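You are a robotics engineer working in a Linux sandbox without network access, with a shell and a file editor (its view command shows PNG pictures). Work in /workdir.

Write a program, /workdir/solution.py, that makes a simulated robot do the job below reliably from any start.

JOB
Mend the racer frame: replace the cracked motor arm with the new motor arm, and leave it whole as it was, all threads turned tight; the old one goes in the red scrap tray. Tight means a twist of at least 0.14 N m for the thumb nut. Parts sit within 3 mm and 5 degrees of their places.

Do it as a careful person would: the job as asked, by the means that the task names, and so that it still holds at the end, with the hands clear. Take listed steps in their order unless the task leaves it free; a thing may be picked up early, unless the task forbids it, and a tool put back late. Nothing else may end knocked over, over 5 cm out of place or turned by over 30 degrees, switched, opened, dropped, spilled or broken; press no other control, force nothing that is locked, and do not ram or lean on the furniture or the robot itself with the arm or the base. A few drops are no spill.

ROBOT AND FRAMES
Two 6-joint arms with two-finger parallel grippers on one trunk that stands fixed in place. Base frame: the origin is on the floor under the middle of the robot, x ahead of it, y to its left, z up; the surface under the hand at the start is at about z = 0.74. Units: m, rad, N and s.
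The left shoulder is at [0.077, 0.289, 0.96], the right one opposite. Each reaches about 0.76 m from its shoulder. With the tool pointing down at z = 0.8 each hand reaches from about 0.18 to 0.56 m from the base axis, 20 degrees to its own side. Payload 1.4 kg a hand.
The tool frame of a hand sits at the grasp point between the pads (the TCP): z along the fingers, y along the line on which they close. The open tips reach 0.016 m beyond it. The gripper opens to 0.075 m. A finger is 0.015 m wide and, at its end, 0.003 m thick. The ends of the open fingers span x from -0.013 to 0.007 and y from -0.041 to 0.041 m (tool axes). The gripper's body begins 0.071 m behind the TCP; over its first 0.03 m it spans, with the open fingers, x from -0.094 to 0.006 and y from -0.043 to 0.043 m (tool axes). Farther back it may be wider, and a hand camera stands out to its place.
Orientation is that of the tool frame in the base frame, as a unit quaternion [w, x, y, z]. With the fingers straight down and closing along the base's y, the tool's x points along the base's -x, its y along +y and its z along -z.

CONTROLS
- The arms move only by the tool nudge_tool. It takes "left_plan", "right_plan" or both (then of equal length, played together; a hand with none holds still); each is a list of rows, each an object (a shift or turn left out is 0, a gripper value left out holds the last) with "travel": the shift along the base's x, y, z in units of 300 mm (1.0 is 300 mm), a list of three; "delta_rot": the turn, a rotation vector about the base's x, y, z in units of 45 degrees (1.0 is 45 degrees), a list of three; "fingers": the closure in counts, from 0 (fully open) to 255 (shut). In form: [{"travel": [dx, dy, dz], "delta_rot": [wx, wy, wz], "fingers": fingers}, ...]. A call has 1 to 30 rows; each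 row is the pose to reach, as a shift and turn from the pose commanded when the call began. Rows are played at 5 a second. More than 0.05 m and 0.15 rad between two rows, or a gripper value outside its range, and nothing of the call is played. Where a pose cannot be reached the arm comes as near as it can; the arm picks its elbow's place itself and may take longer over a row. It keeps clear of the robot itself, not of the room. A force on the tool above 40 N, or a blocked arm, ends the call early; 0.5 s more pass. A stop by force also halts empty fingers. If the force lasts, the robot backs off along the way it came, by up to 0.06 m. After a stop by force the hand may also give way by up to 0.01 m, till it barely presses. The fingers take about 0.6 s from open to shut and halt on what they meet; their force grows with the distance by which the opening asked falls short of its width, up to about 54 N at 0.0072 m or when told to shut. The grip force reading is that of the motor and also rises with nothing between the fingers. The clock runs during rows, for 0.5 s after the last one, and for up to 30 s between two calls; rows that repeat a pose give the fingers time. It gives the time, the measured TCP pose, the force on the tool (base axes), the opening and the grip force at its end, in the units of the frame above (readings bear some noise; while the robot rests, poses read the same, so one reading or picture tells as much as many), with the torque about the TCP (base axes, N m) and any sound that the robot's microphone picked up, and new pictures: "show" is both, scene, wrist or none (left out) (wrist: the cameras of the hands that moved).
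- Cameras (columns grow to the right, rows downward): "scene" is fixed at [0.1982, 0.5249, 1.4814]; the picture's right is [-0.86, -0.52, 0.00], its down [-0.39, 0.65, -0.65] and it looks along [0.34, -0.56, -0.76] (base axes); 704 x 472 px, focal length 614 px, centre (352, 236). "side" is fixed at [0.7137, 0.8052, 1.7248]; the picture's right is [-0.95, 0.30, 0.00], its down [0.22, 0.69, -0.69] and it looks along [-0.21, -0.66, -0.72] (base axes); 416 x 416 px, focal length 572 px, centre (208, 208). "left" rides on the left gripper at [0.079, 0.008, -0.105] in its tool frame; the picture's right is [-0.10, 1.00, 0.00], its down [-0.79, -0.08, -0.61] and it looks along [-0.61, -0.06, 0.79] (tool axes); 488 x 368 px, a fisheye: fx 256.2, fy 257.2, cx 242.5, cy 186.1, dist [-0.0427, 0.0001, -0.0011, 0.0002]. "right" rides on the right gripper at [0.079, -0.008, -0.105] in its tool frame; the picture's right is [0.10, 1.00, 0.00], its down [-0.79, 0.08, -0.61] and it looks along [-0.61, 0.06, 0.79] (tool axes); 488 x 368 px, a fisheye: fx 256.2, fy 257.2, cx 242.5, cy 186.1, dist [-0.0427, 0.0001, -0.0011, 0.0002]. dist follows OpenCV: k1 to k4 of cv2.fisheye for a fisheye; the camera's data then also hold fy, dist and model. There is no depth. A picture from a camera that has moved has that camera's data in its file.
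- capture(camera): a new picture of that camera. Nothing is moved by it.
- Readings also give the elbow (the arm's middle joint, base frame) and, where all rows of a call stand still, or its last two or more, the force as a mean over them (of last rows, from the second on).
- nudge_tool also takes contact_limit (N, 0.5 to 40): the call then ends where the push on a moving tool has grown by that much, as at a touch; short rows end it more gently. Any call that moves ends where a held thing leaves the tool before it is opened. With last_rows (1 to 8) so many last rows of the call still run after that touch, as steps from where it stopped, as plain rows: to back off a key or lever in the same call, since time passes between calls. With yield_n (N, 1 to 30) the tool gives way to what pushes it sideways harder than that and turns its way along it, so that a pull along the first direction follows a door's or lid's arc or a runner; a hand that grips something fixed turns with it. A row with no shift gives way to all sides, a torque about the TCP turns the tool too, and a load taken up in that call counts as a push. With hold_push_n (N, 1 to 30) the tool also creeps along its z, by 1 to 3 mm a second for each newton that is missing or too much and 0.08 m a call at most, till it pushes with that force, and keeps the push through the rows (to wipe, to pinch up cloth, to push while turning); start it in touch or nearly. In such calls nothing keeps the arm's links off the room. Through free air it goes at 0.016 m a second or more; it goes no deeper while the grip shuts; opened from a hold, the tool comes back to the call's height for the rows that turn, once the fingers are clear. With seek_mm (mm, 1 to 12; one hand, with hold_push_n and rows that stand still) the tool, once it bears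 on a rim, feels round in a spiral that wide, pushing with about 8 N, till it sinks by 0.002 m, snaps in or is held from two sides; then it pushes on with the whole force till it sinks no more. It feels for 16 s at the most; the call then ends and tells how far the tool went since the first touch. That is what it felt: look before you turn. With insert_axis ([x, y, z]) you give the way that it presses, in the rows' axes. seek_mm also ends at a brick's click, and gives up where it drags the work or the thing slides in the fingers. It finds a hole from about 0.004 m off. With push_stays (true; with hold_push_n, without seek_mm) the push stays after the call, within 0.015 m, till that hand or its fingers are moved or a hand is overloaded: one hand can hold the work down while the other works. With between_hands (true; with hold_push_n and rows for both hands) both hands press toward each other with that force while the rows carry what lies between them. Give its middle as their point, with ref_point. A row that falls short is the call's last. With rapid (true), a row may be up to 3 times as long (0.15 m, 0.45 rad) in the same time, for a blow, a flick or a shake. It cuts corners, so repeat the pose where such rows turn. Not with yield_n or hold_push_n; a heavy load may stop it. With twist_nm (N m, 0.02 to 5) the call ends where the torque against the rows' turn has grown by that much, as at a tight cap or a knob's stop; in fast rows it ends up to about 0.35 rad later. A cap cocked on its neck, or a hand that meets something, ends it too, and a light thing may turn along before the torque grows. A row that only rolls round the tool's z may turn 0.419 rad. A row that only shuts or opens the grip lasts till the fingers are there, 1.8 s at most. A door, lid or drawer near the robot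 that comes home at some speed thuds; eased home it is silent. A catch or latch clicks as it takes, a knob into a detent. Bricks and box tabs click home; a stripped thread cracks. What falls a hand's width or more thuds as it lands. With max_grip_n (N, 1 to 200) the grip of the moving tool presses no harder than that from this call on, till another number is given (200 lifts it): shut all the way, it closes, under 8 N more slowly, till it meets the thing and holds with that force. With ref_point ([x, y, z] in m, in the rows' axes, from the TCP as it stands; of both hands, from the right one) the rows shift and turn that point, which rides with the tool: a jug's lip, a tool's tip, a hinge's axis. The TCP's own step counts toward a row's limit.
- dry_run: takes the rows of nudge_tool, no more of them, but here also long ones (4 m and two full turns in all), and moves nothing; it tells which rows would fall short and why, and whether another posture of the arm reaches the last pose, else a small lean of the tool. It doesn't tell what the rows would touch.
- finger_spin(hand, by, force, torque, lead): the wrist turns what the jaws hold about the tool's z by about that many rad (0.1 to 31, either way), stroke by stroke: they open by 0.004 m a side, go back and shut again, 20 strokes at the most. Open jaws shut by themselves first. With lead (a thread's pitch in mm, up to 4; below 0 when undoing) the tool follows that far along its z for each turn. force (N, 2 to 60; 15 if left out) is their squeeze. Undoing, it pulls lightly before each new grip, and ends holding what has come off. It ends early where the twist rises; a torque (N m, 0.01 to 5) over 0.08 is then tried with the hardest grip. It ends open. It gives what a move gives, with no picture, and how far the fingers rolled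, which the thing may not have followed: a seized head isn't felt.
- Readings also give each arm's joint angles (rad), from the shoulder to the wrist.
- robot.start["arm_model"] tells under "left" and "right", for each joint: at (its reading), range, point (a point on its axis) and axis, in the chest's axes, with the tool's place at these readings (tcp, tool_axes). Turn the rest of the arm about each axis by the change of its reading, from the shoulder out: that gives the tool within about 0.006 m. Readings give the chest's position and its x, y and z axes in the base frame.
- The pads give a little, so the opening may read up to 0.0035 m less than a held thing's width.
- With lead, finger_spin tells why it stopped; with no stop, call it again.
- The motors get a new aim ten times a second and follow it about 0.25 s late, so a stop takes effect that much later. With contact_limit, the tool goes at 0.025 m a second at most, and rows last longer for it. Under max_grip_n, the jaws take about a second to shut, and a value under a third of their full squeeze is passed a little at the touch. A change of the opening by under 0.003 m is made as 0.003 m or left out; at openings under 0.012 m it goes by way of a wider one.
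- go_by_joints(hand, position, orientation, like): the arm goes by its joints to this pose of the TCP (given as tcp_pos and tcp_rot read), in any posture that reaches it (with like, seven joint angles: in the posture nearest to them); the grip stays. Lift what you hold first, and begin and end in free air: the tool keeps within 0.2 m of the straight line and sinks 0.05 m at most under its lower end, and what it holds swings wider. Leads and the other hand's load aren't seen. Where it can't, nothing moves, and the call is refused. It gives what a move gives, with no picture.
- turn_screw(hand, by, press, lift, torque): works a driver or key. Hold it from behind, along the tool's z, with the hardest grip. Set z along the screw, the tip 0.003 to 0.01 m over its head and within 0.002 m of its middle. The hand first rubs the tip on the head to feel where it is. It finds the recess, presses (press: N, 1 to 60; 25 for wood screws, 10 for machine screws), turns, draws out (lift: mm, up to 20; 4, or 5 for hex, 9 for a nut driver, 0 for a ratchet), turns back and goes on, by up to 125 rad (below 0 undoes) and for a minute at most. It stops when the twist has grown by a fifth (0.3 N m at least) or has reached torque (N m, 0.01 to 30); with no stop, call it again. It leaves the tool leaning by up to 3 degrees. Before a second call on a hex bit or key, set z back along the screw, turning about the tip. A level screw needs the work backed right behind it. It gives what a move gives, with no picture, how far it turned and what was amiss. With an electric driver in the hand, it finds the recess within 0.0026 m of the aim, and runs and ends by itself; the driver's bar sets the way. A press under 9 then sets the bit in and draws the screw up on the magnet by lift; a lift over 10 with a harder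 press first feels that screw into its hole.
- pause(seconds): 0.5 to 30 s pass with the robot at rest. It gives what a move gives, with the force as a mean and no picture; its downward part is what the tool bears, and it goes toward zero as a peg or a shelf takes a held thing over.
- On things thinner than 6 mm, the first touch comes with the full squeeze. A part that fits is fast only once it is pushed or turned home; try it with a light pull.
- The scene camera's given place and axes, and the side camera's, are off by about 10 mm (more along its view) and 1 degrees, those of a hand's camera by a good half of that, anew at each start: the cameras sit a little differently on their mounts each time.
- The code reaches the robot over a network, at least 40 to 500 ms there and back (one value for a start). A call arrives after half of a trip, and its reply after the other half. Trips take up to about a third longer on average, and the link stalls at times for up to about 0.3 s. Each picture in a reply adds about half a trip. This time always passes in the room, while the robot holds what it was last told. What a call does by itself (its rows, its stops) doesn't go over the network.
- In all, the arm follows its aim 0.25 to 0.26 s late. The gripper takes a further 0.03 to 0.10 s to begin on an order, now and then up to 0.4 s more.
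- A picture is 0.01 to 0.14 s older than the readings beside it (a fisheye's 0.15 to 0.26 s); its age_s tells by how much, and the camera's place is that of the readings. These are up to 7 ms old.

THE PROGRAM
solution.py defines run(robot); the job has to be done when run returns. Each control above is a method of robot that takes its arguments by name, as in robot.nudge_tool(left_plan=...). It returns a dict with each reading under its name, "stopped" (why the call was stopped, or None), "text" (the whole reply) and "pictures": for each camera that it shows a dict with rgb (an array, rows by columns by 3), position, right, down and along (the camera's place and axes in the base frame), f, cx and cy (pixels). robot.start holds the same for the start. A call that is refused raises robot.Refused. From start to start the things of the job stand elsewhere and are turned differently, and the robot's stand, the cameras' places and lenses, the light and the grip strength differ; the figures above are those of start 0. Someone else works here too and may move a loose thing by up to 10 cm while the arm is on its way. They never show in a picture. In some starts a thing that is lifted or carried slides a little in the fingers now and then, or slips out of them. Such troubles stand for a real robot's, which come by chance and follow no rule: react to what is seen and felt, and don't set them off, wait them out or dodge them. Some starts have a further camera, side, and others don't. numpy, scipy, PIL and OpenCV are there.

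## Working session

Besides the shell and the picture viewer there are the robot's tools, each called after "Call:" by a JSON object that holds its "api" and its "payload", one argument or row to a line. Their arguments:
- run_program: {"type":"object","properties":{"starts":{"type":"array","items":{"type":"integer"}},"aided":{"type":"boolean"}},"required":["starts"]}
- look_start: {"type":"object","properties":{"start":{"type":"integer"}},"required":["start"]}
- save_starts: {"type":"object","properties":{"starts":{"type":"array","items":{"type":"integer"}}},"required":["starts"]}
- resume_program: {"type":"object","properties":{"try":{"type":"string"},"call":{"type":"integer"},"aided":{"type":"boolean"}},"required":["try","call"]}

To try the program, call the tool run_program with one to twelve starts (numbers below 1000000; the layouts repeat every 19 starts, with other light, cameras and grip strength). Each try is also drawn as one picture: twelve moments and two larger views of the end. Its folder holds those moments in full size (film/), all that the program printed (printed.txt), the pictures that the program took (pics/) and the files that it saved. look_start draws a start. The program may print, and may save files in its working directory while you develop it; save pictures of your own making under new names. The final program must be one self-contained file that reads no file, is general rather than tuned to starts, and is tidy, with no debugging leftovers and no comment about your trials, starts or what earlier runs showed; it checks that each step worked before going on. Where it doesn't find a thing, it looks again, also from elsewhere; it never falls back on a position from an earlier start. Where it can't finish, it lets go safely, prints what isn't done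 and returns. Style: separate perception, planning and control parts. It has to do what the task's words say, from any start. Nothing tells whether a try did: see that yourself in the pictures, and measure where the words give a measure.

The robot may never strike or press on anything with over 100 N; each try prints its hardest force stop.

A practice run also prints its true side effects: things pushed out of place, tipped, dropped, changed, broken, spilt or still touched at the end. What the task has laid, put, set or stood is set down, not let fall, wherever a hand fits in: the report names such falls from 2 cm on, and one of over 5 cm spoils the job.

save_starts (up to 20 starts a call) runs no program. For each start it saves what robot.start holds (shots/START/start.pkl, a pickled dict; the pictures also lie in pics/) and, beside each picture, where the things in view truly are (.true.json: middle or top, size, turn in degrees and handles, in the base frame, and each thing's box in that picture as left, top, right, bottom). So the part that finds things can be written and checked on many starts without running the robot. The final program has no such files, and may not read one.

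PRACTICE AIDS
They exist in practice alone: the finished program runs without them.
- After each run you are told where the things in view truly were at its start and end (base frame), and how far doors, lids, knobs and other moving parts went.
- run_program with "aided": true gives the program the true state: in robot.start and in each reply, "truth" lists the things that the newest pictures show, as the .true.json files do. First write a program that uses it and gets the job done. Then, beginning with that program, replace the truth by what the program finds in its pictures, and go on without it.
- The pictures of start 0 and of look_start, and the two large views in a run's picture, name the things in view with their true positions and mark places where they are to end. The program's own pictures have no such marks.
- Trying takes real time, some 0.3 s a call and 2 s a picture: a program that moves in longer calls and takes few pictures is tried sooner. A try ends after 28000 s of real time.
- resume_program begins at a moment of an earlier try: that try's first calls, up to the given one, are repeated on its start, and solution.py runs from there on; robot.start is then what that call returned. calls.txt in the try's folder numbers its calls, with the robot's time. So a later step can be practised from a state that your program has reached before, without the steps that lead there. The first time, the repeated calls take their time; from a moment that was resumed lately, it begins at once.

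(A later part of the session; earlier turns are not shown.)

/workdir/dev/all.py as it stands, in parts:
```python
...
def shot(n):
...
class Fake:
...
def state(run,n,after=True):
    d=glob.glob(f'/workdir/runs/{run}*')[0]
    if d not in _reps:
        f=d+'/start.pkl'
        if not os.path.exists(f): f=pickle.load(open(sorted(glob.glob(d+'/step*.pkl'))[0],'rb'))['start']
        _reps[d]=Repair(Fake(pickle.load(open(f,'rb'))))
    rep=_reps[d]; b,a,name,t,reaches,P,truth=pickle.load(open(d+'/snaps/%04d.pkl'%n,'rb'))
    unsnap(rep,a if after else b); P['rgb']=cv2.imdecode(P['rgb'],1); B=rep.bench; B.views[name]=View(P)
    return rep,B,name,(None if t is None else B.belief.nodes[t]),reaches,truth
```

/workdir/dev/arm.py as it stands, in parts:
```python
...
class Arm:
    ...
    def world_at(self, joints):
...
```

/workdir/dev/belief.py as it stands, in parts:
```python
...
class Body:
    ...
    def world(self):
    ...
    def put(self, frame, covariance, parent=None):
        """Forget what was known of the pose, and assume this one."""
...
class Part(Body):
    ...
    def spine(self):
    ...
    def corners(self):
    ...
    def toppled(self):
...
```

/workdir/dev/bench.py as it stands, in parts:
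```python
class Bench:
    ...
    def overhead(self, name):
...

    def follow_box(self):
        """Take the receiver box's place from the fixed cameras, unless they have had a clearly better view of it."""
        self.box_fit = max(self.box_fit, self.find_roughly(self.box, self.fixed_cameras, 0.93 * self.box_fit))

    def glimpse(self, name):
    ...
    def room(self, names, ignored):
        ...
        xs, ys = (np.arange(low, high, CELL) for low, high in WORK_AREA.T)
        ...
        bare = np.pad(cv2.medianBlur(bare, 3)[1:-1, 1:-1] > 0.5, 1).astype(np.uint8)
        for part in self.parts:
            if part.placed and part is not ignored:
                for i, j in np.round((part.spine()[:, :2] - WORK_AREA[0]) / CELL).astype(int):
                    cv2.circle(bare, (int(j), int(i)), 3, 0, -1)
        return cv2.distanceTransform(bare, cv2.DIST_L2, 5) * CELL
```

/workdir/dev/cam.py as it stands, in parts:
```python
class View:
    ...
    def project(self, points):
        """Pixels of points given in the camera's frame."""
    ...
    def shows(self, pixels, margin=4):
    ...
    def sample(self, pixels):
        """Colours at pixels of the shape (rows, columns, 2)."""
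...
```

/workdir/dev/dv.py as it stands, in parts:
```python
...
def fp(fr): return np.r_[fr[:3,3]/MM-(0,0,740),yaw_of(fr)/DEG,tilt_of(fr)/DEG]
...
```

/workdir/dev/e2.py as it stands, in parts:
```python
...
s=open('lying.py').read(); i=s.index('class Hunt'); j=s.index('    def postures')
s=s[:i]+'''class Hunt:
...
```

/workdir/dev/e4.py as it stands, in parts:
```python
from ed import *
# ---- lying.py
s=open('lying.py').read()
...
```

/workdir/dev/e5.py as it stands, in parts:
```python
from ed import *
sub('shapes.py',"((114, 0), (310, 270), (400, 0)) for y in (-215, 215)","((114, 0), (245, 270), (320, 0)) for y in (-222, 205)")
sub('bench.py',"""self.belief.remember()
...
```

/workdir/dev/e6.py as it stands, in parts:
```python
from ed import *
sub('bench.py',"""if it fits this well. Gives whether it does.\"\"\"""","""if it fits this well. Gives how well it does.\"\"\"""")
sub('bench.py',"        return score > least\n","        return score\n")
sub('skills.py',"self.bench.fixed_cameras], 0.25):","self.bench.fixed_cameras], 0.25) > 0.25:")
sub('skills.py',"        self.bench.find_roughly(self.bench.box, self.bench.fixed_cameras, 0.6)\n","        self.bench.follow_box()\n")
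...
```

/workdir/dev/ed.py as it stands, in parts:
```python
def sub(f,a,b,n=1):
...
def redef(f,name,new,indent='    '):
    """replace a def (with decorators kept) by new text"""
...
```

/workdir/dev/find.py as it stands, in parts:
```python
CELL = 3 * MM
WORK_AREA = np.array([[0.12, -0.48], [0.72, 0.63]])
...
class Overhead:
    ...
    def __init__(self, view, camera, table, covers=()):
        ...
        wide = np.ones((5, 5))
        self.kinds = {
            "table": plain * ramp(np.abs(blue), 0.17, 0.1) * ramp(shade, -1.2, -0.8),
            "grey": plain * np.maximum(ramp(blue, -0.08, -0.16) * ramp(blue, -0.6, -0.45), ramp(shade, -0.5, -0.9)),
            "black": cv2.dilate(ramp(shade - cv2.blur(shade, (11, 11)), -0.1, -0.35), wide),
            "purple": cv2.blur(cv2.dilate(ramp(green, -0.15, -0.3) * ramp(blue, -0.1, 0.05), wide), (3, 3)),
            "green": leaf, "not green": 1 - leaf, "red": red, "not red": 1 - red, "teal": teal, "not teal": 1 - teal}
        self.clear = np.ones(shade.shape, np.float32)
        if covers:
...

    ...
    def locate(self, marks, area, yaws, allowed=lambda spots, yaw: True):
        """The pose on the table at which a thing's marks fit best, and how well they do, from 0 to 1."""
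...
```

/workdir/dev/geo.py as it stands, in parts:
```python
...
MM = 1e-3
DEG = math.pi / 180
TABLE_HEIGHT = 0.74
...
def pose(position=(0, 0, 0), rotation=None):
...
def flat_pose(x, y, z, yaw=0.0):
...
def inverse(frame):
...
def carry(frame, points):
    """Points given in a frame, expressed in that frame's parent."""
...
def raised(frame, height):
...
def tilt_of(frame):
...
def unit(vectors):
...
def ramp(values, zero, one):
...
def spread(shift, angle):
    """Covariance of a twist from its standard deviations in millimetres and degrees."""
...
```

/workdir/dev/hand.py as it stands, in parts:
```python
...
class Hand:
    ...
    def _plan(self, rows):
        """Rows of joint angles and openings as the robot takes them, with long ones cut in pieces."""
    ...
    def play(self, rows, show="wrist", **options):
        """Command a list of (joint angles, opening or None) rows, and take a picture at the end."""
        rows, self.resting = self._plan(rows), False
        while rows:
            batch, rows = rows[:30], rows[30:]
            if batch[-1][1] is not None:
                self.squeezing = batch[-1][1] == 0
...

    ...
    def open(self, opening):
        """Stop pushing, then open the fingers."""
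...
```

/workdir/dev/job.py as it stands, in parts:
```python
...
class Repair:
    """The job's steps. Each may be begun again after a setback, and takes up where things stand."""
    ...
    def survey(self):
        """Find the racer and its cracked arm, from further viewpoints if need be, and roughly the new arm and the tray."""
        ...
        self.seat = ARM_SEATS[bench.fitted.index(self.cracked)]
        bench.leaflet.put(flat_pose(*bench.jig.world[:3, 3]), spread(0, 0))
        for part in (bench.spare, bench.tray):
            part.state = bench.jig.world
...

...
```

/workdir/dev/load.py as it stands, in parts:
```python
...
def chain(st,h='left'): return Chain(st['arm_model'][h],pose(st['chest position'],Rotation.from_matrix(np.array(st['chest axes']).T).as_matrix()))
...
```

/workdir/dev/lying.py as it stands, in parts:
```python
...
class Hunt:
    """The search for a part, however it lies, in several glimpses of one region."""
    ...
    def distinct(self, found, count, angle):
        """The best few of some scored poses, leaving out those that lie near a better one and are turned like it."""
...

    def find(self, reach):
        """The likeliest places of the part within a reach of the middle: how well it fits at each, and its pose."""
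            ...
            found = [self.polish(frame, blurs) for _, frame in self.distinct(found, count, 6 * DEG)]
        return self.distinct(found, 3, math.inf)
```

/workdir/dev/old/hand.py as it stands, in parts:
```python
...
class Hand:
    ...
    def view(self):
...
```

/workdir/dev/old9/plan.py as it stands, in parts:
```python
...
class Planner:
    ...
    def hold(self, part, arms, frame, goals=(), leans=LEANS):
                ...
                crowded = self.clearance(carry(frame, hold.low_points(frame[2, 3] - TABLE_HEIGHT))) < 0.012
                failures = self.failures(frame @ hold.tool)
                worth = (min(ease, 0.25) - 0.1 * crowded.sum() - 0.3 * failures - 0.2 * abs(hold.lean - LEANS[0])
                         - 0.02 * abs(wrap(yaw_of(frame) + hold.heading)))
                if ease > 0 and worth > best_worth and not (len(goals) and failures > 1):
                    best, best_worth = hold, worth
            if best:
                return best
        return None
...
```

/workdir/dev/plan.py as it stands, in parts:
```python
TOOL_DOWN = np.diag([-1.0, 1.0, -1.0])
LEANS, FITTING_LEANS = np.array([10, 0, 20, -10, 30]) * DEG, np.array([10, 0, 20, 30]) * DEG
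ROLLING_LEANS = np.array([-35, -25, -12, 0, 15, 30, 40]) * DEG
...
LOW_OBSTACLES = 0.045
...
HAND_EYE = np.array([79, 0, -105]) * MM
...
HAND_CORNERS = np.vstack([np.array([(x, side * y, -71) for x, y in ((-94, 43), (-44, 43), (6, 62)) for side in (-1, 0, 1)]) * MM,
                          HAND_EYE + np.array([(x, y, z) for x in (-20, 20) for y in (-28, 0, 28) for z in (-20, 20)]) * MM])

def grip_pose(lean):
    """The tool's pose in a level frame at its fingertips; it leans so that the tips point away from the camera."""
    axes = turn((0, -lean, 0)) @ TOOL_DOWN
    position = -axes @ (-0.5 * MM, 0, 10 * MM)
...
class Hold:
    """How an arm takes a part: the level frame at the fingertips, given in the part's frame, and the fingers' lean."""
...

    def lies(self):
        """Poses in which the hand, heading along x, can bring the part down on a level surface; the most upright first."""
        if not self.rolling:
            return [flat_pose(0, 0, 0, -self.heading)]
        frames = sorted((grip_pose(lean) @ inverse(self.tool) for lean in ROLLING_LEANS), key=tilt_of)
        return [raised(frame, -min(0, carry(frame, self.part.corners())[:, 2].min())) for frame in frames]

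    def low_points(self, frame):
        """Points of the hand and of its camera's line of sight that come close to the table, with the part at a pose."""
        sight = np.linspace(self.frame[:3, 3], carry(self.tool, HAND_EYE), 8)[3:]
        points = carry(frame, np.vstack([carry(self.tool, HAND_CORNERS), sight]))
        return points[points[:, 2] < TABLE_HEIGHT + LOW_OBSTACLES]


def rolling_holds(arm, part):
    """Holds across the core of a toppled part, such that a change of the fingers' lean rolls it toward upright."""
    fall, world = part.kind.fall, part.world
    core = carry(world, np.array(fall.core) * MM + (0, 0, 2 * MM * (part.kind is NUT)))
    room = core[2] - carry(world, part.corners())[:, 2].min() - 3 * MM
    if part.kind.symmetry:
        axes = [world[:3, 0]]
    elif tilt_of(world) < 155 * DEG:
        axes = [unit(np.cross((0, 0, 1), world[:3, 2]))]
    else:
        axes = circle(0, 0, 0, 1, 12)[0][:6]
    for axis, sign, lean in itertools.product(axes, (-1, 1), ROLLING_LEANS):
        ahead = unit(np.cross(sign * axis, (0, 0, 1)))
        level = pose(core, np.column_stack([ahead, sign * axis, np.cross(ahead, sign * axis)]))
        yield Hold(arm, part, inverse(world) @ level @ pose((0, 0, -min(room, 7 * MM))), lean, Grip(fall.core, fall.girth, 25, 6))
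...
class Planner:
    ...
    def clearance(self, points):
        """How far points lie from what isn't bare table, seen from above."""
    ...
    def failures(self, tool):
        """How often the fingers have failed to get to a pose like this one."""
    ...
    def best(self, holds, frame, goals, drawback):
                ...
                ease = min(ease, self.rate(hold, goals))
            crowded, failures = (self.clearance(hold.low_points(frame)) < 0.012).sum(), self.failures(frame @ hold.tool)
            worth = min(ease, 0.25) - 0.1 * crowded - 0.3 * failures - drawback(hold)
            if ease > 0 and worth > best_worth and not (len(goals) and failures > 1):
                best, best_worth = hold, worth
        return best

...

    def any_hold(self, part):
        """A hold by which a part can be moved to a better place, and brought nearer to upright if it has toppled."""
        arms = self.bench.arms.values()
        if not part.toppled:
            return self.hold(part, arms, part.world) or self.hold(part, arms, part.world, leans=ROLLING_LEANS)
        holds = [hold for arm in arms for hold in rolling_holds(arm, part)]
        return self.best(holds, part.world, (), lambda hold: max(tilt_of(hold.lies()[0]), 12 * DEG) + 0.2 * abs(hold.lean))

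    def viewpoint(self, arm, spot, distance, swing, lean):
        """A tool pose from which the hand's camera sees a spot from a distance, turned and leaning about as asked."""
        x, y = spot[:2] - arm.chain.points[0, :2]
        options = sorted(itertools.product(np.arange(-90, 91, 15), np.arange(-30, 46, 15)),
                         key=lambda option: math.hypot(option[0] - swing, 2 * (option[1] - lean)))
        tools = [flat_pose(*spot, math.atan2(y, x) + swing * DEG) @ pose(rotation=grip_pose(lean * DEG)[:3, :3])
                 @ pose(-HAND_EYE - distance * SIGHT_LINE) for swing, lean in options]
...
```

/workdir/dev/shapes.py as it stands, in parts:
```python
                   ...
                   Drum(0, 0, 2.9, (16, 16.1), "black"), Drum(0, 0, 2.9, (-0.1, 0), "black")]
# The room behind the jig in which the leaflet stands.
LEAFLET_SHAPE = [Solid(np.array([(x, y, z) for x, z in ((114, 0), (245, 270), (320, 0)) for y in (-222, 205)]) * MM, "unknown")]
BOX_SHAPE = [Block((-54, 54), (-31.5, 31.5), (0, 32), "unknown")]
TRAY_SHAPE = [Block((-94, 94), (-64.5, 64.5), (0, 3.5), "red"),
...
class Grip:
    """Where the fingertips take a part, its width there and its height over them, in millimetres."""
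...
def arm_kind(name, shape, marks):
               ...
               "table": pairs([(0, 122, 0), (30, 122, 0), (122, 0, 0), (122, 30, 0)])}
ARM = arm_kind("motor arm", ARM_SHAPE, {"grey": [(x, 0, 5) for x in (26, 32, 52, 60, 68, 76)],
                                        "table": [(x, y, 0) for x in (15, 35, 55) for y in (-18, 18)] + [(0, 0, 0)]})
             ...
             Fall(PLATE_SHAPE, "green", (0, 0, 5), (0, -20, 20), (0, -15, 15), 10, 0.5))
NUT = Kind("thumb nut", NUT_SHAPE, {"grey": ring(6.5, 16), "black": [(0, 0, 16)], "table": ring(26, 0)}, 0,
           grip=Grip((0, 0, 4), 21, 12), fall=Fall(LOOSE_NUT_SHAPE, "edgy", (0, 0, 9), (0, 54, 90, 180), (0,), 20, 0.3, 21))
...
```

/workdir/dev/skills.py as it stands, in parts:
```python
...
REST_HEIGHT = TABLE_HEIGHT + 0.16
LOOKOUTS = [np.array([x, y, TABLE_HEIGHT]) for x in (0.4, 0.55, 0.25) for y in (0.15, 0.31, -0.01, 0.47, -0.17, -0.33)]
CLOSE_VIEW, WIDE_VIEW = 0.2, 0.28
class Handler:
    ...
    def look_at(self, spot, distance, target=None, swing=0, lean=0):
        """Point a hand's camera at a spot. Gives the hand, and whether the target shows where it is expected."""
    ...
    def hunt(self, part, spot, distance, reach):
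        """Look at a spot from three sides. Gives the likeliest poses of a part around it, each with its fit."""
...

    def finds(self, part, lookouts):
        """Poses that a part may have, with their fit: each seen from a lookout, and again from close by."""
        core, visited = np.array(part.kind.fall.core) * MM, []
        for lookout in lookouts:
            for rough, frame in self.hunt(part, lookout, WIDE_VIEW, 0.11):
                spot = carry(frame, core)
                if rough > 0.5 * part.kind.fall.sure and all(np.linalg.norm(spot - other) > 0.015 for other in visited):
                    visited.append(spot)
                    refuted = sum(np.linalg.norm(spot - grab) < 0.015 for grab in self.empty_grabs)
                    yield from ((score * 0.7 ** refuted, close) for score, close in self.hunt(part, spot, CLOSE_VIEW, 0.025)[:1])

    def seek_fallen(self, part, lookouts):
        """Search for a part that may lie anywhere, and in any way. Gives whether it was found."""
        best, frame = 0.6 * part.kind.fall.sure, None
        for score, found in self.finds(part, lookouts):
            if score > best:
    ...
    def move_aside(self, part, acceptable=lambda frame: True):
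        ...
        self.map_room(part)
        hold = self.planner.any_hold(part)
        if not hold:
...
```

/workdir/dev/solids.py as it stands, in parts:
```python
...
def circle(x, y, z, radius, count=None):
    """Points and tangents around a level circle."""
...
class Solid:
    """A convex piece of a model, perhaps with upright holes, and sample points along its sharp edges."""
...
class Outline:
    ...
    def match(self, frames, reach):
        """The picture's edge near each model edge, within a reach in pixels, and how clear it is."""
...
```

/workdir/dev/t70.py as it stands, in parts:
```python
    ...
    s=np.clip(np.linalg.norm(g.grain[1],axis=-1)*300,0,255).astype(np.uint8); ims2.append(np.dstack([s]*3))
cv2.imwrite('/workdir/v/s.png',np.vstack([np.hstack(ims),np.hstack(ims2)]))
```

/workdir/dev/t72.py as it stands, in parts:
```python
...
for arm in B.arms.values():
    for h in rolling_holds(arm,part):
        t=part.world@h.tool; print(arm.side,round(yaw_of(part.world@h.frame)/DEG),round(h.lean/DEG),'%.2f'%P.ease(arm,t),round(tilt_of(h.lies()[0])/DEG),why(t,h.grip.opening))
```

```bash
cd /workdir/dev; tail -8 ../runs/024_start142/dbg.txt | cut -c1-200; cat > t73.py <<'E'
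exec(open('/workdir/dev/all.py').read())
np.set_printoptions(precision=2)
rep,B,name,*_=state('024_start142',274,True); H=rep.handler
hand=H.hands['left']; print(hand.arm.joints,hand.aim_joints,hand.arm.chain.limits.T)
class R:
    def nudge_tool(s,**k):
        for r in k['left_plan']: print(np.array(r['travel'])*300,np.array(r['delta_rot'])*45)
        raise SystemExit
hand.robot=R(); old=hand._plan
def pl(rows):
    for j,o in rows: print(j,fp(hand.arm.world_at(j)@pose((0,0,0),TOOL_DOWN)))
    return old(rows)
hand._plan=pl
for spot in [np.array([0.25,0.31,0.74])]:
    for sw,le in ((55,15),):
        H.look_at(spot,0.28,None,sw,le)
E
python3 t73.py
```

```text
[272] -- rest
[273] ok  tip [400.1 151.2 143.5 -23.6] w75.0 F[-1.1  0.5 -1. ] racer 1064/1135 (crk 86/107 plate 106/109)
[273]   hunt [400. 150.] 0.28 0.25 [480 200  36] t131; 0.14 [398 203  17] t118;
[273] -- rest
[274] ok  tip [236.9 349.3 138.8 -71.5] w75.0 F[ 1.6 -0.5  0.2] racer 550/578 (crk 7/15 n1 12/13 plate 67/68)
[274] -- rest
   [275] > left hand out of reach, approached as far as the arm can: row 16 (row 16: the arm would meet the robot's body; short by 0.005 m and 0.122 rad)
[275] SETBACK row 1 steps farther than a row can; nothing moved
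[-0.3  -0.32  2.43  1.03  1.3  -1.57] [-0.3  -0.33  2.43  1.03  1.3  -1.57] [[-2.58 -1.54  0.66 -1.54  0.03 -2.06]
 [ 3.02  2.06  3.05  1.54  3.11  2.06]]
[-0.3  -0.32  2.43  1.03  1.3  -1.57] [235.49 353.38 154.17 -71.5   15.61]
[-0.29 -0.33  2.43  1.03  1.32 -1.51] [233.34 353.13 154.91 -69.01  14.65]
[-0.28 -0.33  2.43  1.03  1.33 -1.45] [231.04 352.24 155.09 -66.17  14.05]
[-0.27 -0.33  2.44  1.03  1.34 -1.38] [228.51 351.13 155.33 -62.97  13.37]
[-0.26 -0.34  2.44  1.03  1.35 -1.31] [225.78 349.77 155.63 -59.44  12.62]
[-0.24 -0.34  2.44  1.02  1.37 -1.23] [222.9  348.13 155.99 -55.58  11.8 ]
[-0.23 -0.34  2.44  1.02  1.38 -1.14] [219.87 346.16 156.26 -51.41  10.91]
[-0.21 -0.34  2.44  1.02  1.4  -1.05] [216.82 343.86 156.58 -46.97   9.96]
[-0.19 -0.35  2.44  1.02  1.42 -0.95] [213.83 341.21 156.96 -42.27   8.97]
[-0.18 -0.35  2.44  1.02  1.44 -0.85] [210.97 338.22 157.39 -37.33   7.95]
[-0.16 -0.35  2.45  1.02  1.46 -0.74] [208.34 334.88 157.83 -32.19   6.91]
[-0.14 -0.35  2.45  1.02  1.48 -0.62] [206.01 331.22 158.27 -26.86   5.88]
[-0.12 -0.36  2.45  1.01  1.5  -0.51] [204.04 327.28 158.67 -21.38   4.92]
[-0.1  -0.36  2.45  1.01  1.52 -0.39] [202.51 323.1  159.01 -15.77   4.09]
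[-0.08 -0.36  2.45  1.01  1.55 -0.27] [201.45 318.74 159.27 -10.08   3.53]
[-0.06 -0.37  2.45  1.01  1.57 -0.15] [200.9  314.28 159.42  -4.34   3.38]
[-0.04 -0.37  2.46  1.01  1.59 -0.03] [200.87 309.78 159.47   1.4    3.71]
[-0.02 -0.37  2.46  1.01  1.61  0.09] [201.37 305.32 159.42   7.1    4.4 ]
[ 0.   -0.37  2.46  1.01  1.63  0.21] [202.37 300.98 159.28  12.72   5.31]
[ 0.02 -0.38  2.46  1.    1.66  0.33] [203.83 296.81 159.07  18.23   6.31]
[ 0.04 -0.38  2.46  1.    1.68  0.44] [205.7  292.89 158.82  23.58   7.36]
[ 0.06 -0.38  2.46  1.    1.7   0.55] [207.91 289.25 158.56  28.75   8.41]
[ 0.08 -0.39  2.46  1.    1.72  0.65] [210.39 285.93 158.3   33.72   9.45]
[ 0.1  -0.39  2.46  1.    1.74  0.75] [213.07 282.94 158.09  38.46  10.44]
[ 0.11 -0.39  2.46  1.    1.75  0.84] [215.86 280.29 157.93  42.95  11.39]
[ 0.13 -0.39  2.46  1.    1.77  0.93] [218.69 277.98 157.83  47.16  12.29]
[ 0.14 -0.39  2.47  1.    1.78  1.01] [221.46 275.98 157.79  51.08  13.11]
[ 0.16 -0.39  2.47  1.    1.8   1.09] [224.06 274.3  157.65  54.66  13.85]
[ 0.17 -0.4   2.47  1.    1.81  1.15] [226.49 272.89 157.55  57.91  14.51]
[ 0.18 -0.4   2.47  1.    1.82  1.21] [228.71 271.74 157.49  60.8   15.09]
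[ 0.19 -0.4   2.47  1.    1.83  1.26] [230.69 270.8  157.46  63.32  15.6 ]
[ 0.19 -0.4   2.47  1.    1.83  1.26] [230.69 270.8  157.46  63.32  15.6 ]
[ 0.7   1.24 -0.54] [-0.06  0.4   0.64]
[-1.47  1.09  0.18] [0.81 0.93 3.06]
[-3.8   0.29  0.38] [1.2  1.75 5.73]
[-6.36 -0.71  0.64] [1.64 2.63 8.77]
[-9.13 -1.96  0.96] [ 2.13  3.56 12.16]
[-12.05  -3.48   1.35] [ 2.68  4.52 15.89]
[-15.12  -5.32   1.65] [ 3.27  5.54 19.95]
[-18.23  -7.48   2.01] [ 3.91  6.55 24.33]
[-21.27  -9.98   2.43] [ 4.59  7.49 29.  ]
[-24.18 -12.83   2.9 ] [ 5.29  8.36 33.93]
[-26.88 -16.02   3.38] [ 6.    9.12 39.11]
[-29.28 -19.52   3.86] [ 6.69  9.75 44.5 ]
[-31.32 -23.32   4.29] [ 7.36 10.23 50.06]
[-32.93 -27.36   4.65] [ 7.96 10.56 55.76]
[-34.07 -31.58   4.92] [ 8.49 10.72 61.56]
[-34.7  -35.92   5.09] [ 8.91 10.7  67.42]
[-34.8  -40.3    5.13] [ 9.2  10.52 73.28]
[-34.38 -44.64   5.07] [ 9.36 10.18 79.12]
[-33.46 -48.88   4.91] [ 9.36  9.69 84.88]
[-32.07 -52.95   4.67] [ 9.2   9.08 90.52]
[-30.27 -56.78   4.38] [ 8.87  8.35 96.  ]
[-28.11 -60.35   4.07] [  8.39   7.54 101.29]
[-25.68 -63.6    3.76] [  7.76   6.67 106.33]
[-23.05 -66.53   3.49] [  6.99   5.77 111.11]
[-20.3  -69.13   3.26] [  6.12   4.85 115.59]
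[-17.5  -71.4    3.11] [  5.16   3.95 119.75]
[-14.75 -73.35   3.  ] [  4.16   3.08 123.57]
[-12.17 -75.     2.81] [  3.22   2.28 127.04]
[ -9.75 -76.38   2.66] [  2.3    1.55 130.14]
[ -7.54 -77.51   2.56] [  1.42   0.88 132.87]
```

```bash
cd /workdir/dev; mkdir -p old10; cp *.py old10/ 2>/dev/null; cat > e7.py <<'E'
from ed import *
sub('hand.py','''        rows, self.resting = self._plan(rows), False
        while rows:
            batch, rows = rows[:30], rows[30:]
''','''        self.resting = False
        while rows:
            rows = self._plan(rows)
            batch, rows = rows[:30], rows[30:]
''')
sub('bench.py','''        for part in self.parts:
            if part.placed and part is not ignored:
                for i, j in np.round((part.spine()[:, :2] - WORK_AREA[0]) / CELL).astype(int):
                    cv2.circle(bare, (int(j), int(i)), 3, 0, -1)
''','''        for thing in self.things:
            for solid in thing.shape if thing not in (self.table, self.leaflet, ignored) else ():
                cells = np.round((carry(thing.world, solid.corners)[:, :2] - WORK_AREA[0]) / CELL).astype(np.int32)
                cv2.fillConvexPoly(bare, cv2.convexHull(cells[:, [1, 0]]), 0)
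''')
sub('bench.py','''    def follow_box(self):''','''    def find_leaflet(self):
        """Note where the bare table ends behind the jig."""
        area = self.jig.world[:2, 3] + [(0.11, -0.15), (0.3, 0.15)]
        score, frame = max((self.overhead(name).locate(LEAFLET_MARKS, area, np.arange(-24, 25, 2) * DEG) for name in self.fixed_cameras),
                           key=lambda found: found[0])
        if score > 0.3:
            self.leaflet.put(frame, spread(0, 0))

    def follow_box(self):''')
sub('job.py','''        bench.leaflet.put(flat_pose(*bench.jig.world[:3, 3]), spread(0, 0))
''','''        bench.find_leaflet()
''')
sub('shapes.py','''# The room behind the jig in which the leaflet stands.
LEAFLET_SHAPE = [Solid(np.array([(x, y, z) for x, z in ((114, 0), (245, 270), (320, 0)) for y in (-222, 205)]) * MM, "unknown")]
''','''LEAFLET_SHAPE = [Solid(np.array([(x, y, z) for x, z in ((-3, 0), (128, 270), (200, 0)) for y in (-230, 230)]) * MM, "unknown")]
''')
sub('shapes.py','''ARM = arm_kind("motor arm"''','''LEAFLET_MARKS = {look: [(x, y, 0) for y in range(-200, 201, 25)] for look, x in (("table", -6), ("not table", 6))}
ARM = arm_kind("motor arm"''')
sub('find.py','''        self.kinds = {
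            "table": plain * ramp(np.abs(blue), 0.17, 0.1) * ramp(shade, -1.2, -0.8),
''','''        bare = plain * ramp(np.abs(blue), 0.17, 0.1) * ramp(shade, -1.2, -0.8)
        self.kinds = {
''')
sub('find.py','''            "green": leaf, "not green": 1 - leaf, "red": red, "not red": 1 - red, "teal": teal, "not teal": 1 - teal}
''','''            "table": bare, "green": leaf, "red": red, "teal": teal}
        self.kinds.update({"not " + kind: 1 - self.kinds[kind] for kind in ("table", "green", "red", "teal")})
''')
E
python3 e7.py; cat > t71.py <<'E'
exec(open('/workdir/dev/all.py').read())
ims=[]
for n in range(0,19):
    st,b,a,tr=shot(n); rep=Repair(Fake(st)); B=rep.bench
    rep.survey()
    j=B.jig.world[:3,3]; xs=j[0]+np.arange(-0.07,0.30,0.002); ys=j[1]+np.arange(-0.33,0.33,0.002)
    v=B.views['scene']; spots=np.stack(np.meshgrid(xs,ys,0.74,indexing='ij'),-1)[:,:,0]
    im=v.sample(v.project(carry(inverse(B.cameras['scene'].world),spots)))[:,:,::-1].clip(0,255).astype(np.uint8).copy()
    if B.leaflet.placed:
        p=carry(B.leaflet.world,[(-0.003,-0.23,0),(-0.003,0.23,0)]); q=[(int((y-ys[0])/0.002),int((x-xs[0])/0.002)) for x,y,z in p]; cv2.line(im,*q,(0,0,255),1)
    cv2.putText(im,str(n),(3,15),0,0.5,(0,255,255),1)
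    ims.append(im); print(n,B.fixed_cameras,B.leaflet.placed and fp(B.leaflet.world)-np.r_[j[:2]/MM,0,0,0])
ims.append(ims[0]*0)
cv2.imwrite('/workdir/v/s.png',np.vstack([np.hstack(ims[i:i+4]) for i in range(0,20,4)]))
E
time python3 t71.py
```

```text
0 ['scene', 'side'] [194. -27.   0.   2.   0.]
1 ['scene', 'side'] [218. 132.   0.  -6.   0.]
2 ['scene', 'side'] [218. -15.   0. -10.   0.]
3 ['scene', 'side'] [203.  66.   0.  12.   0.]
4 ['scene', 'side'] [206. 114.   0. -12.   0.]
5 ['scene', 'side'] [209.  72.   0.  -6.   0.]
6 ['scene', 'side'] [ 146. -150.    0.    0.    0.]
7 ['scene', 'side'] [221. 111.   0.   4.   0.]
8 ['scene', 'side'] [212.  57.   0.   0.   0.]
9 ['scene', 'side'] [155.   9.   0.   2.   0.]
10 ['scene', 'side'] [185. 102.   0.   4.   0.]
11 ['scene', 'side'] [ 203. -117.    0.    6.    0.]
12 ['scene', 'side'] [206.  84.   0.  -4.   0.]
13 ['scene', 'side'] [182. -60.   0. -16.   0.]
14 ['scene', 'side'] [119. -27.   0.   0.   0.]
15 ['scene', 'side'] [242. -81.   0.   4.   0.]
16 ['scene', 'side'] [ 191. -141.    0.   -4.    0.]
17 ['scene', 'side'] [155.  21.   0.   6.   0.]
18 ['scene', 'side'] [221. -84.   0.   4.   0.]
real	1m5.680s
user	1m38.709s
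sys	0m2.193s
```

View /workdir/v/s.png

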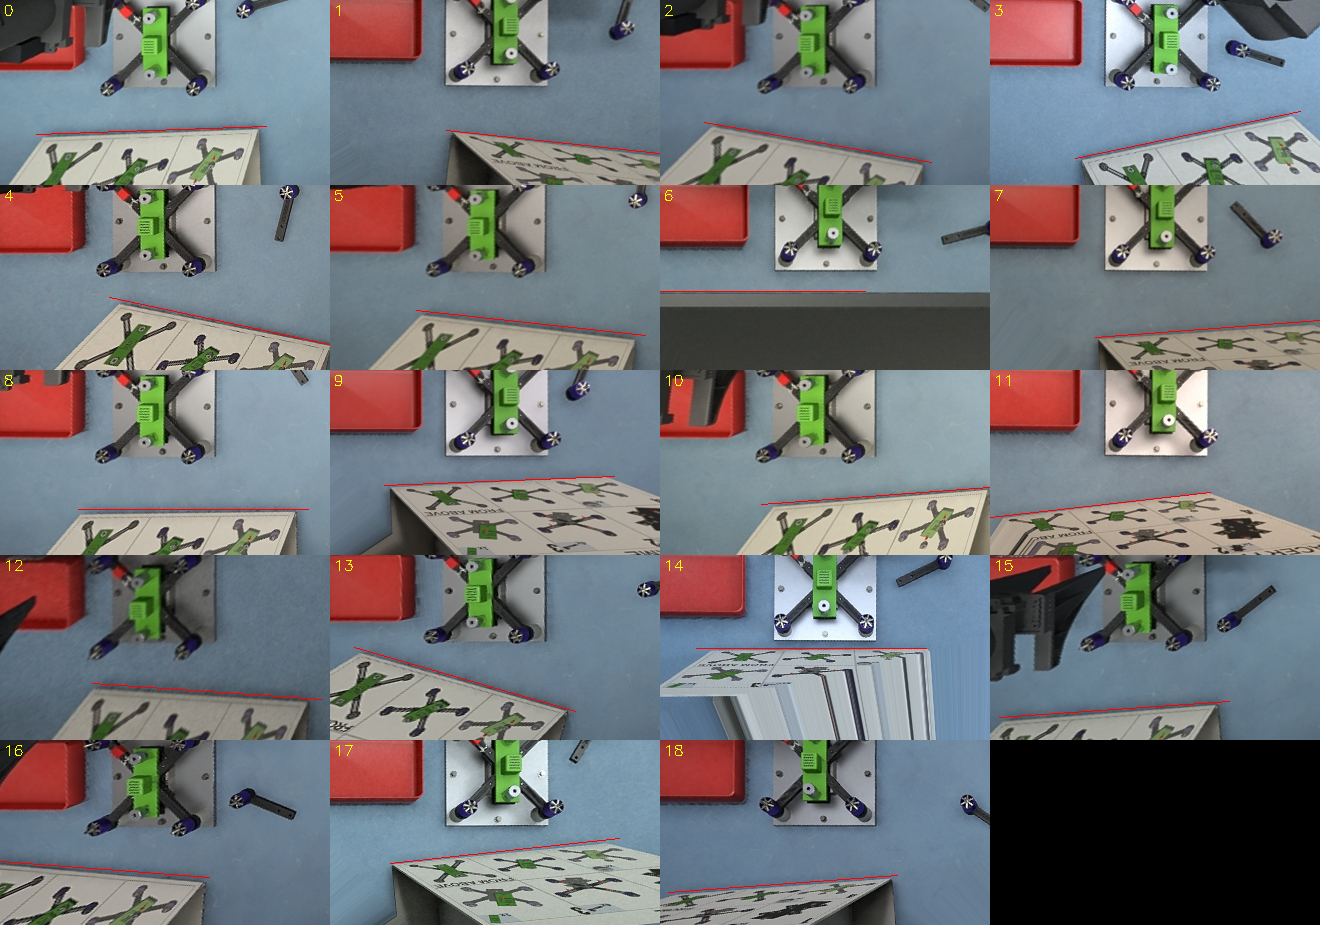

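```bash
cd /workdir/dev; cat > e8.py <<'E'
from ed import *
redef('plan.py','lies','''
    def lies(self):
        """Poses in which the hand, heading along x, can bring the part down on a level surface; the most upright first."""
        if not self.rolling:
            return [flat_pose(0, 0, 0, -self.heading)]
        frames = sorted((grip_pose(lean) @ inverse(self.tool) for lean in ROLLING_LEANS), key=tilt_of)
        return [raised(frame, -min(0, carry(frame, self.part.corners())[:, 2].min())) for frame in frames
                if self.part.kind is NUT or abs(frame[2, 0]) < math.sin(15 * DEG)]
''')
redef('plan.py','low_points','''
    def low_points(self, frame):
        """Points of the hand and of its camera's line of sight that come close to the table, with the part at a pose."""
        sight = np.linspace(self.frame[:3, 3], carry(self.tool, HAND_EYE), 8)[3:]
        points = carry(frame, np.vstack([carry(self.tool, np.vstack([HAND_CORNERS, FINGER_BACKS])), sight]))
        return points[points[:, 2] < TABLE_HEIGHT + LOW_OBSTACLES]
''')
sub('plan.py','''

def grip_pose(lean):''','''FINGER_BACKS = np.array([(x, y, z) for x, z in ((-40, -24), (-52, -35), (-64, -46)) for y in (-14, 14)]) * MM


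def grip_pose(lean):''')
redef('plan.py','rolling_holds','''
def rolling_holds(arm, part):
    """Holds across the round core of a part, in which a change of the fingers' lean rolls it."""
    fall, world = part.kind.fall, part.world
    core = carry(world, np.array(fall.core) * MM + (0, 0, 2 * MM * (part.kind is NUT)))
    depth = min(7 * MM, core[2] - carry(world, part.corners())[:, 2].min() - 3 * MM)
    most_level = math.atan2(world[2, 0], -world[2, 1])
    for angle, lean in itertools.product(most_level + np.arange(0, 360, 15) * DEG, ROLLING_LEANS):
        axis = world[:3, :2] @ (math.cos(angle), math.sin(angle))
        if abs(axis[2]) < math.sin(32 * DEG):
            ahead = unit(np.cross(axis, (0, 0, 1)))
            frame = pose(core, np.column_stack([ahead, axis, np.cross(ahead, axis)])) @ pose((0, 0, -depth))
            yield Hold(arm, part, inverse(world) @ frame, lean, Grip(fall.core, fall.girth, 25, 6))
''','')
redef('plan.py','any_hold','''
    def any_hold(self, part):
        """A hold by which a part can be moved to a better place, and brought nearer to upright if it has toppled."""
        def drawback(hold):
            return max(tilt_of(hold.lies()[0]), 12 * DEG) + 0.2 * abs(hold.lean) + 0.5 * tilt_of(part.world @ hold.frame)

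        arms = self.bench.arms.values()
        for leans in () if part.toppled else (LEANS, ROLLING_LEANS):
            hold = self.hold(part, arms, part.world, leans=leans)
            if hold:
                return hold
        holds = [hold for arm in arms for hold in rolling_holds(arm, part) if part.kind.fall.girth and hold.lies()]
        return self.best(holds, part.world, (), drawback)
''')
sub('plan.py','''            crowded, failures = (self.clearance(hold.low_points(frame)) < 0.012).sum(), self.failures(frame @ hold.tool)
            worth = min(ease, 0.25) - 0.1 * crowded - 0.3 * failures - drawback(hold)
            if ease > 0 and worth > best_worth and not (len(goals) and failures > 1):
                best, best_worth = hold, worth
''','''            failures = self.failures(frame @ hold.tool)
            if ease > 0 and not (len(goals) and failures > 1):
                crowded = (self.clearance(hold.low_points(frame)) < 0.012).sum()
                worth = min(ease, 0.25) - 0.1 * crowded - 0.3 * failures - drawback(hold)
                if worth > best_worth:
                    best, best_worth = hold, worth
''')
sub('skills.py','''for x in (0.4, 0.55, 0.25) for y in (0.15, 0.31, -0.01, 0.47, -0.17, -0.33)]''','''for x in (0.5, 0.3) for y in (0.15, 0.33, -0.03, 0.51, -0.21)]''')
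redef('skills.py','finds','''
    def finds(self, part, lookouts):
        """Poses that a part may have, with their fit: each seen from a lookout, and again from close by."""
        core, visited = np.array(part.kind.fall.core) * MM, []
        for lookout in lookouts:
            for rough, frame in self.hunt(part, lookout, WIDE_VIEW, 0.11):
                spot = carry(frame, core)
                if rough < 0.5 * part.kind.fall.sure or any(np.linalg.norm(spot - other) < 0.015 for other in visited):
                    continue
                visited.append(spot)
                for score, close in self.hunt(part, spot, CLOSE_VIEW, 0.025)[:1]:
                    doubts = sum(np.linalg.norm(spot - grab) < 0.015 for grab in self.empty_grabs)
                    doubts += np.linalg.norm(carry(close, core) - spot) > 6 * MM
                    yield score * 0.7 ** doubts, close
''')
sub('lying.py','''        return self.distinct(found, 3, math.inf)
''','''        return self.distinct([(score * (1 + self.aloneness(frame)), frame) for score, frame in found], 3, math.inf)
''')
sub('lying.py','''    def find(self, reach):''','''    def aloneness(self, frame):
        """How clearly a small part at a pose has bare table all around it, so that nothing else can pass for it."""
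        around = circle(*carry(frame, self.core), 24 * MM, 24)[0]
        bare = [glimpse.looks("table", around[None], 0).mean() for glimpse in self.glimpses]
        return ramp(np.median(bare), 0.65, 0.9) * self.small

    def find(self, reach):''')
redef('find.py','layer','''
    def looks(self, kind, spots, unseen):
        """How much rows of spots look like a kind of surface; those that the picture doesn't show get a given value."""
        pixels = self.view.project(carry(self.back, spots)).astype(np.float32)
        seen = self.view.shows(pixels) * cv2.remap(self.clear, pixels, None, cv2.INTER_LINEAR)
        return (seen * cv2.remap(self.kinds[kind], pixels, None, cv2.INTER_LINEAR) + (1 - seen) * unseen).astype(np.float32)

    def layer(self, kind, xs, ys, height, unseen):
        return self.looks(kind, np.stack(np.meshgrid(xs, ys, TABLE_HEIGHT + height, indexing="ij"), -1)[:, :, 0], unseen)
''')
E
python3 e8.py; python3 t72.py | grep -v -- "-1.00"; cat > t74.py <<'E'
exec(open('/workdir/dev/all.py').read())
import re
run=sys.argv[1]; d=glob.glob(f'/workdir/runs/{run}*')[0]; L=open(d+'/dbg.txt').read().split('\n'); seen=0
lo,hi=int(sys.argv[2]),int(sys.argv[3])
for l in L:
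    m=re.match(r'\[(\d+)\]   hunt \[\s*(\S+)\s+(\S+?)\s*\] (\S+) (.*)',l)
    if not m: continue
    n=int(m[1]); spot=np.array([float(m[2]),float(m[3]),750])*MM; reach=0.11 if float(m[4])>0.25 else 0.025
    if not lo<=n<=hi: continue
    G=[]
    for k in (n-2,n-1,n):
        rep,B,name,t,_,truth=state(run,k,True)
        keep=B.views[name]; B.leaflet.placed=False
        if not seen: B.find_leaflet(); LF=B.leaflet.world.copy(); seen=1
        B.leaflet.put(LF,spread(0,0)); G.append(B.glimpse(name))
    lost=[p for p in B.parts if not p.placed and p is not B.box]
    if not lost or lost[0].kind is not NUT: continue
    part=lost[0]; r=B.hunt(part,G,spot,reach); h=Hunt(part.kind,G,spot,[B.table],[B.table])
    T=[(np.array(t['centre'])*1000-(0,0,740)).round().astype(int) for t in truth if t['name']=='thumb nut']
    print(n,m[4],' '.join('%.2f %s t%.0f a%.1f;'%(a,(carry(f,np.array(part.kind.fall.core)*MM)/MM-(0,0,740)).round().astype(int),tilt_of(f)/DEG,h.aloneness(f)) for a,f in r),'| true',*T,flush=True)
E
(python3 t74.py 024_start141 70 215 > /tmp/a.txt & python3 t74.py 024_start142 100 150 > /tmp/b.txt; wait); cat /tmp/a.txt /tmp/b.txt
```

```text
[442.6  95.2  44.9 -28.   90.7] -13.061505380863252
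left 63 -35 0.45 16 [('jig', 1, np.float64(-4.9), 'F'), ('leaf/box', 0, np.float64(-52.6), 'H'), ('plate', 1, np.float64(-2.1), 'H')]
79 0.28 1.08 [539 219   8] t3 a1.0; | true [528 216   8] [582  50  41]
82 0.2 0.94 [540 219   9] t8 a1.0; | true [528 216   8] [582  50  41]
129 0.28 1.35 [393  55   6] t177 a1.0; | true [385  54   8] [582  50  41]
132 0.2 1.14 [393  55   6] t178 a1.0; | true [385  54   8] [582  50  41]
159 0.28 0.53 [318 -39  11] t47 a1.0; | true [316 -40  10] [583  50  41]
162 0.2 0.56 [318 -39  11] t49 a1.0; | true [316 -40  10] [583  50  41]
166 0.28 0.63 [319 -39   9] t57 a1.0; | true [316 -40  10] [583  50  41]
169 0.28 0.56 [319 -39  10] t51 a1.0; | true [316 -40  10] [583  50  41]
173 0.28 0.05 [ 144 -143   14] t121 a0.0; 0.05 [ 167 -131   15] t124 a0.0; 0.05 [ 167 -181   14] t115 a0.0; | true [316 -40  10] [583  50  41]
176 0.2 0.28 [ 151 -189    9] t98 a0.0; 0.22 [ 151 -143    9] t97 a0.0; 0.19 [ 152 -210   10] t97 a0.0; | true [316 -40  10] [583  50  41]
179 0.28 0.21 [ 468 -129   37] t45 a0.0; 0.18 [ 489 -116   13] t84 a0.0; 0.12 [ 500 -111   16] t136 a0.0; | true [316 -40  10] [583  50  41]
182 0.2 0.20 [ 472 -102   41] t75 a0.0; 0.19 [ 486 -110   12] t61 a0.0; 0.15 [ 488 -128   12] t60 a0.0; | true [316 -40  10] [583  50  41]
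185 0.2 0.22 [ 479 -120   30] t72 a0.0; 0.19 [ 508 -111   15] t52 a0.0; 0.16 [ 491 -110   12] t79 a0.0; | true [316 -40  10] [583  50  41]
189 0.28 0.12 [144 104  10] t81 a0.0; 0.06 [151 208  15] t118 a0.0; 0.04 [142  71   9] t62 a0.0; | true [316 -40  10] [583  50  41]
192 0.2 0.16 [153  83  10] t102 a0.0; 0.15 [153 102  11] t102 a0.0; 0.07 [151 139  11] t140 a0.0; | true [316 -40  10] [583  50  41]
195 0.28 0.19 [305 106  14] t94 a0.0; 0.09 [405 171  12] t105 a0.4; 0.06 [512  56  30] t151 a0.0; | true [316 -40  10] [583  50  41]
198 0.2 0.06 [305 114   9] t92 a0.0; 0.02 [285 117  12] t141 a0.2; | true [316 -40  10] [583  50  41]
201 0.2 0.16 [530  48  36] t130 a0.0; | true [316 -40  10] [583  50  41]
204 0.28 0.19 [526  52  34] t49 a0.0; 0.17 [567 -82  34] t86 a0.0; 0.15 [488  96  18] t78 a0.0; | true [316 -40  10] [583  50  41]
208 0.28 0.27 [ 482 -120   27] t59 a0.0; 0.25 [ 485 -111   13] t58 a0.0; 0.25 [ 574 -109   13] t40 a0.0; | true [316 -40  10] [583  50  41]
211 0.2 0.21 [ 578 -121   24] t129 a0.0; 0.20 [ 549 -100   17] t100 a0.0; 0.16 [ 519 -105   14] t81 a0.0; | true [316 -40  10] [583  50  41]
215 0.28 0.19 [533  57  34] t25 a0.0; | true [316 -40  10] [583  50  41]
108 0.28 0.67 [542 316   8] t164 a0.3; | true [529 315   8] [532 201  41]
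111 0.2 0.18 [548 316   9] t26 a0.0; | true [580 346   8] [532 201  41]
114 0.28 1.06 [592 345   7] t2 a1.0; | true [580 346   8] [532 201  41]
117 0.2 1.01 [592 345   8] t4 a1.0; | true [580 346   8] [532 201  41]
120 0.2 0.11 [488 283  13] t156 a0.0; | true [580 346   8] [532 201  41]
123 0.2 0.23 [493 198  47] t47 a0.0; 0.21 [483 197  37] t125 a0.0; 0.20 [504 193  34] t66 a0.0; | true [580 346   8] [532 201  41]
126 0.28 0.32 [480 196  36] t117 a0.0; 0.20 [388 208   9] t71 a0.0; 0.15 [484 287   9] t179 a0.0; | true [580 346   8] [532 201  41]
129 0.2 0.10 [405 197  12] t90 a0.0; 0.10 [393 185  14] t88 a0.0; 0.08 [393 218  13] t84 a0.0; | true [580 346   8] [532 201  41]
132 0.28 0.86 [590 347   9] t8 a1.0; 0.11 [470 369  15] t109 a0.0; 0.10 [562 349  11] t119 a0.0; | true [580 346   8] [532 201  41]
135 0.28 0.22 [529  24  37] t58 a0.0; 0.19 [482 202  37] t121 a0.0; | true [580 346   8] [532 201  41]
138 0.2 0.28 [552   0   9] t45 a0.0; 0.28 [527  10  35] t43 a0.0; 0.14 [533  24  28] t106 a0.0; | true [580 346   8] [532 201  41]
141 0.2 0.21 [482 201  38] t123 a0.0; 0.20 [491 199  50] t56 a0.0; | true [580 346   8] [532 201  41]
144 0.28 0.19 [441 361  14] t97 a0.9; 0.09 [474 365  14] t38 a0.6; 0.06 [512 382  13] t87 a0.0; | true [580 346   8] [532 201  41]
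147 0.28 0.21 [481 203  34] t28 a0.0; 0.14 [481 190  34] t29 a0.0; | true [580 346   8] [532 201  41]Traceback (most recent call last):
  File "/workdir/dev/t72.py", line 19, in <module>
    t=part.world@h.tool; print(arm.side,round(yaw_of(part.world@h.frame)/DEG),round(h.lean/DEG),'%.2f'%P.ease(arm,t),round(tilt_of(h.lies()[0])/DEG),why(t,h.grip.opening))
                                                                                                                                   ~~~~~~~~^^^
IndexError: list index out of range
```

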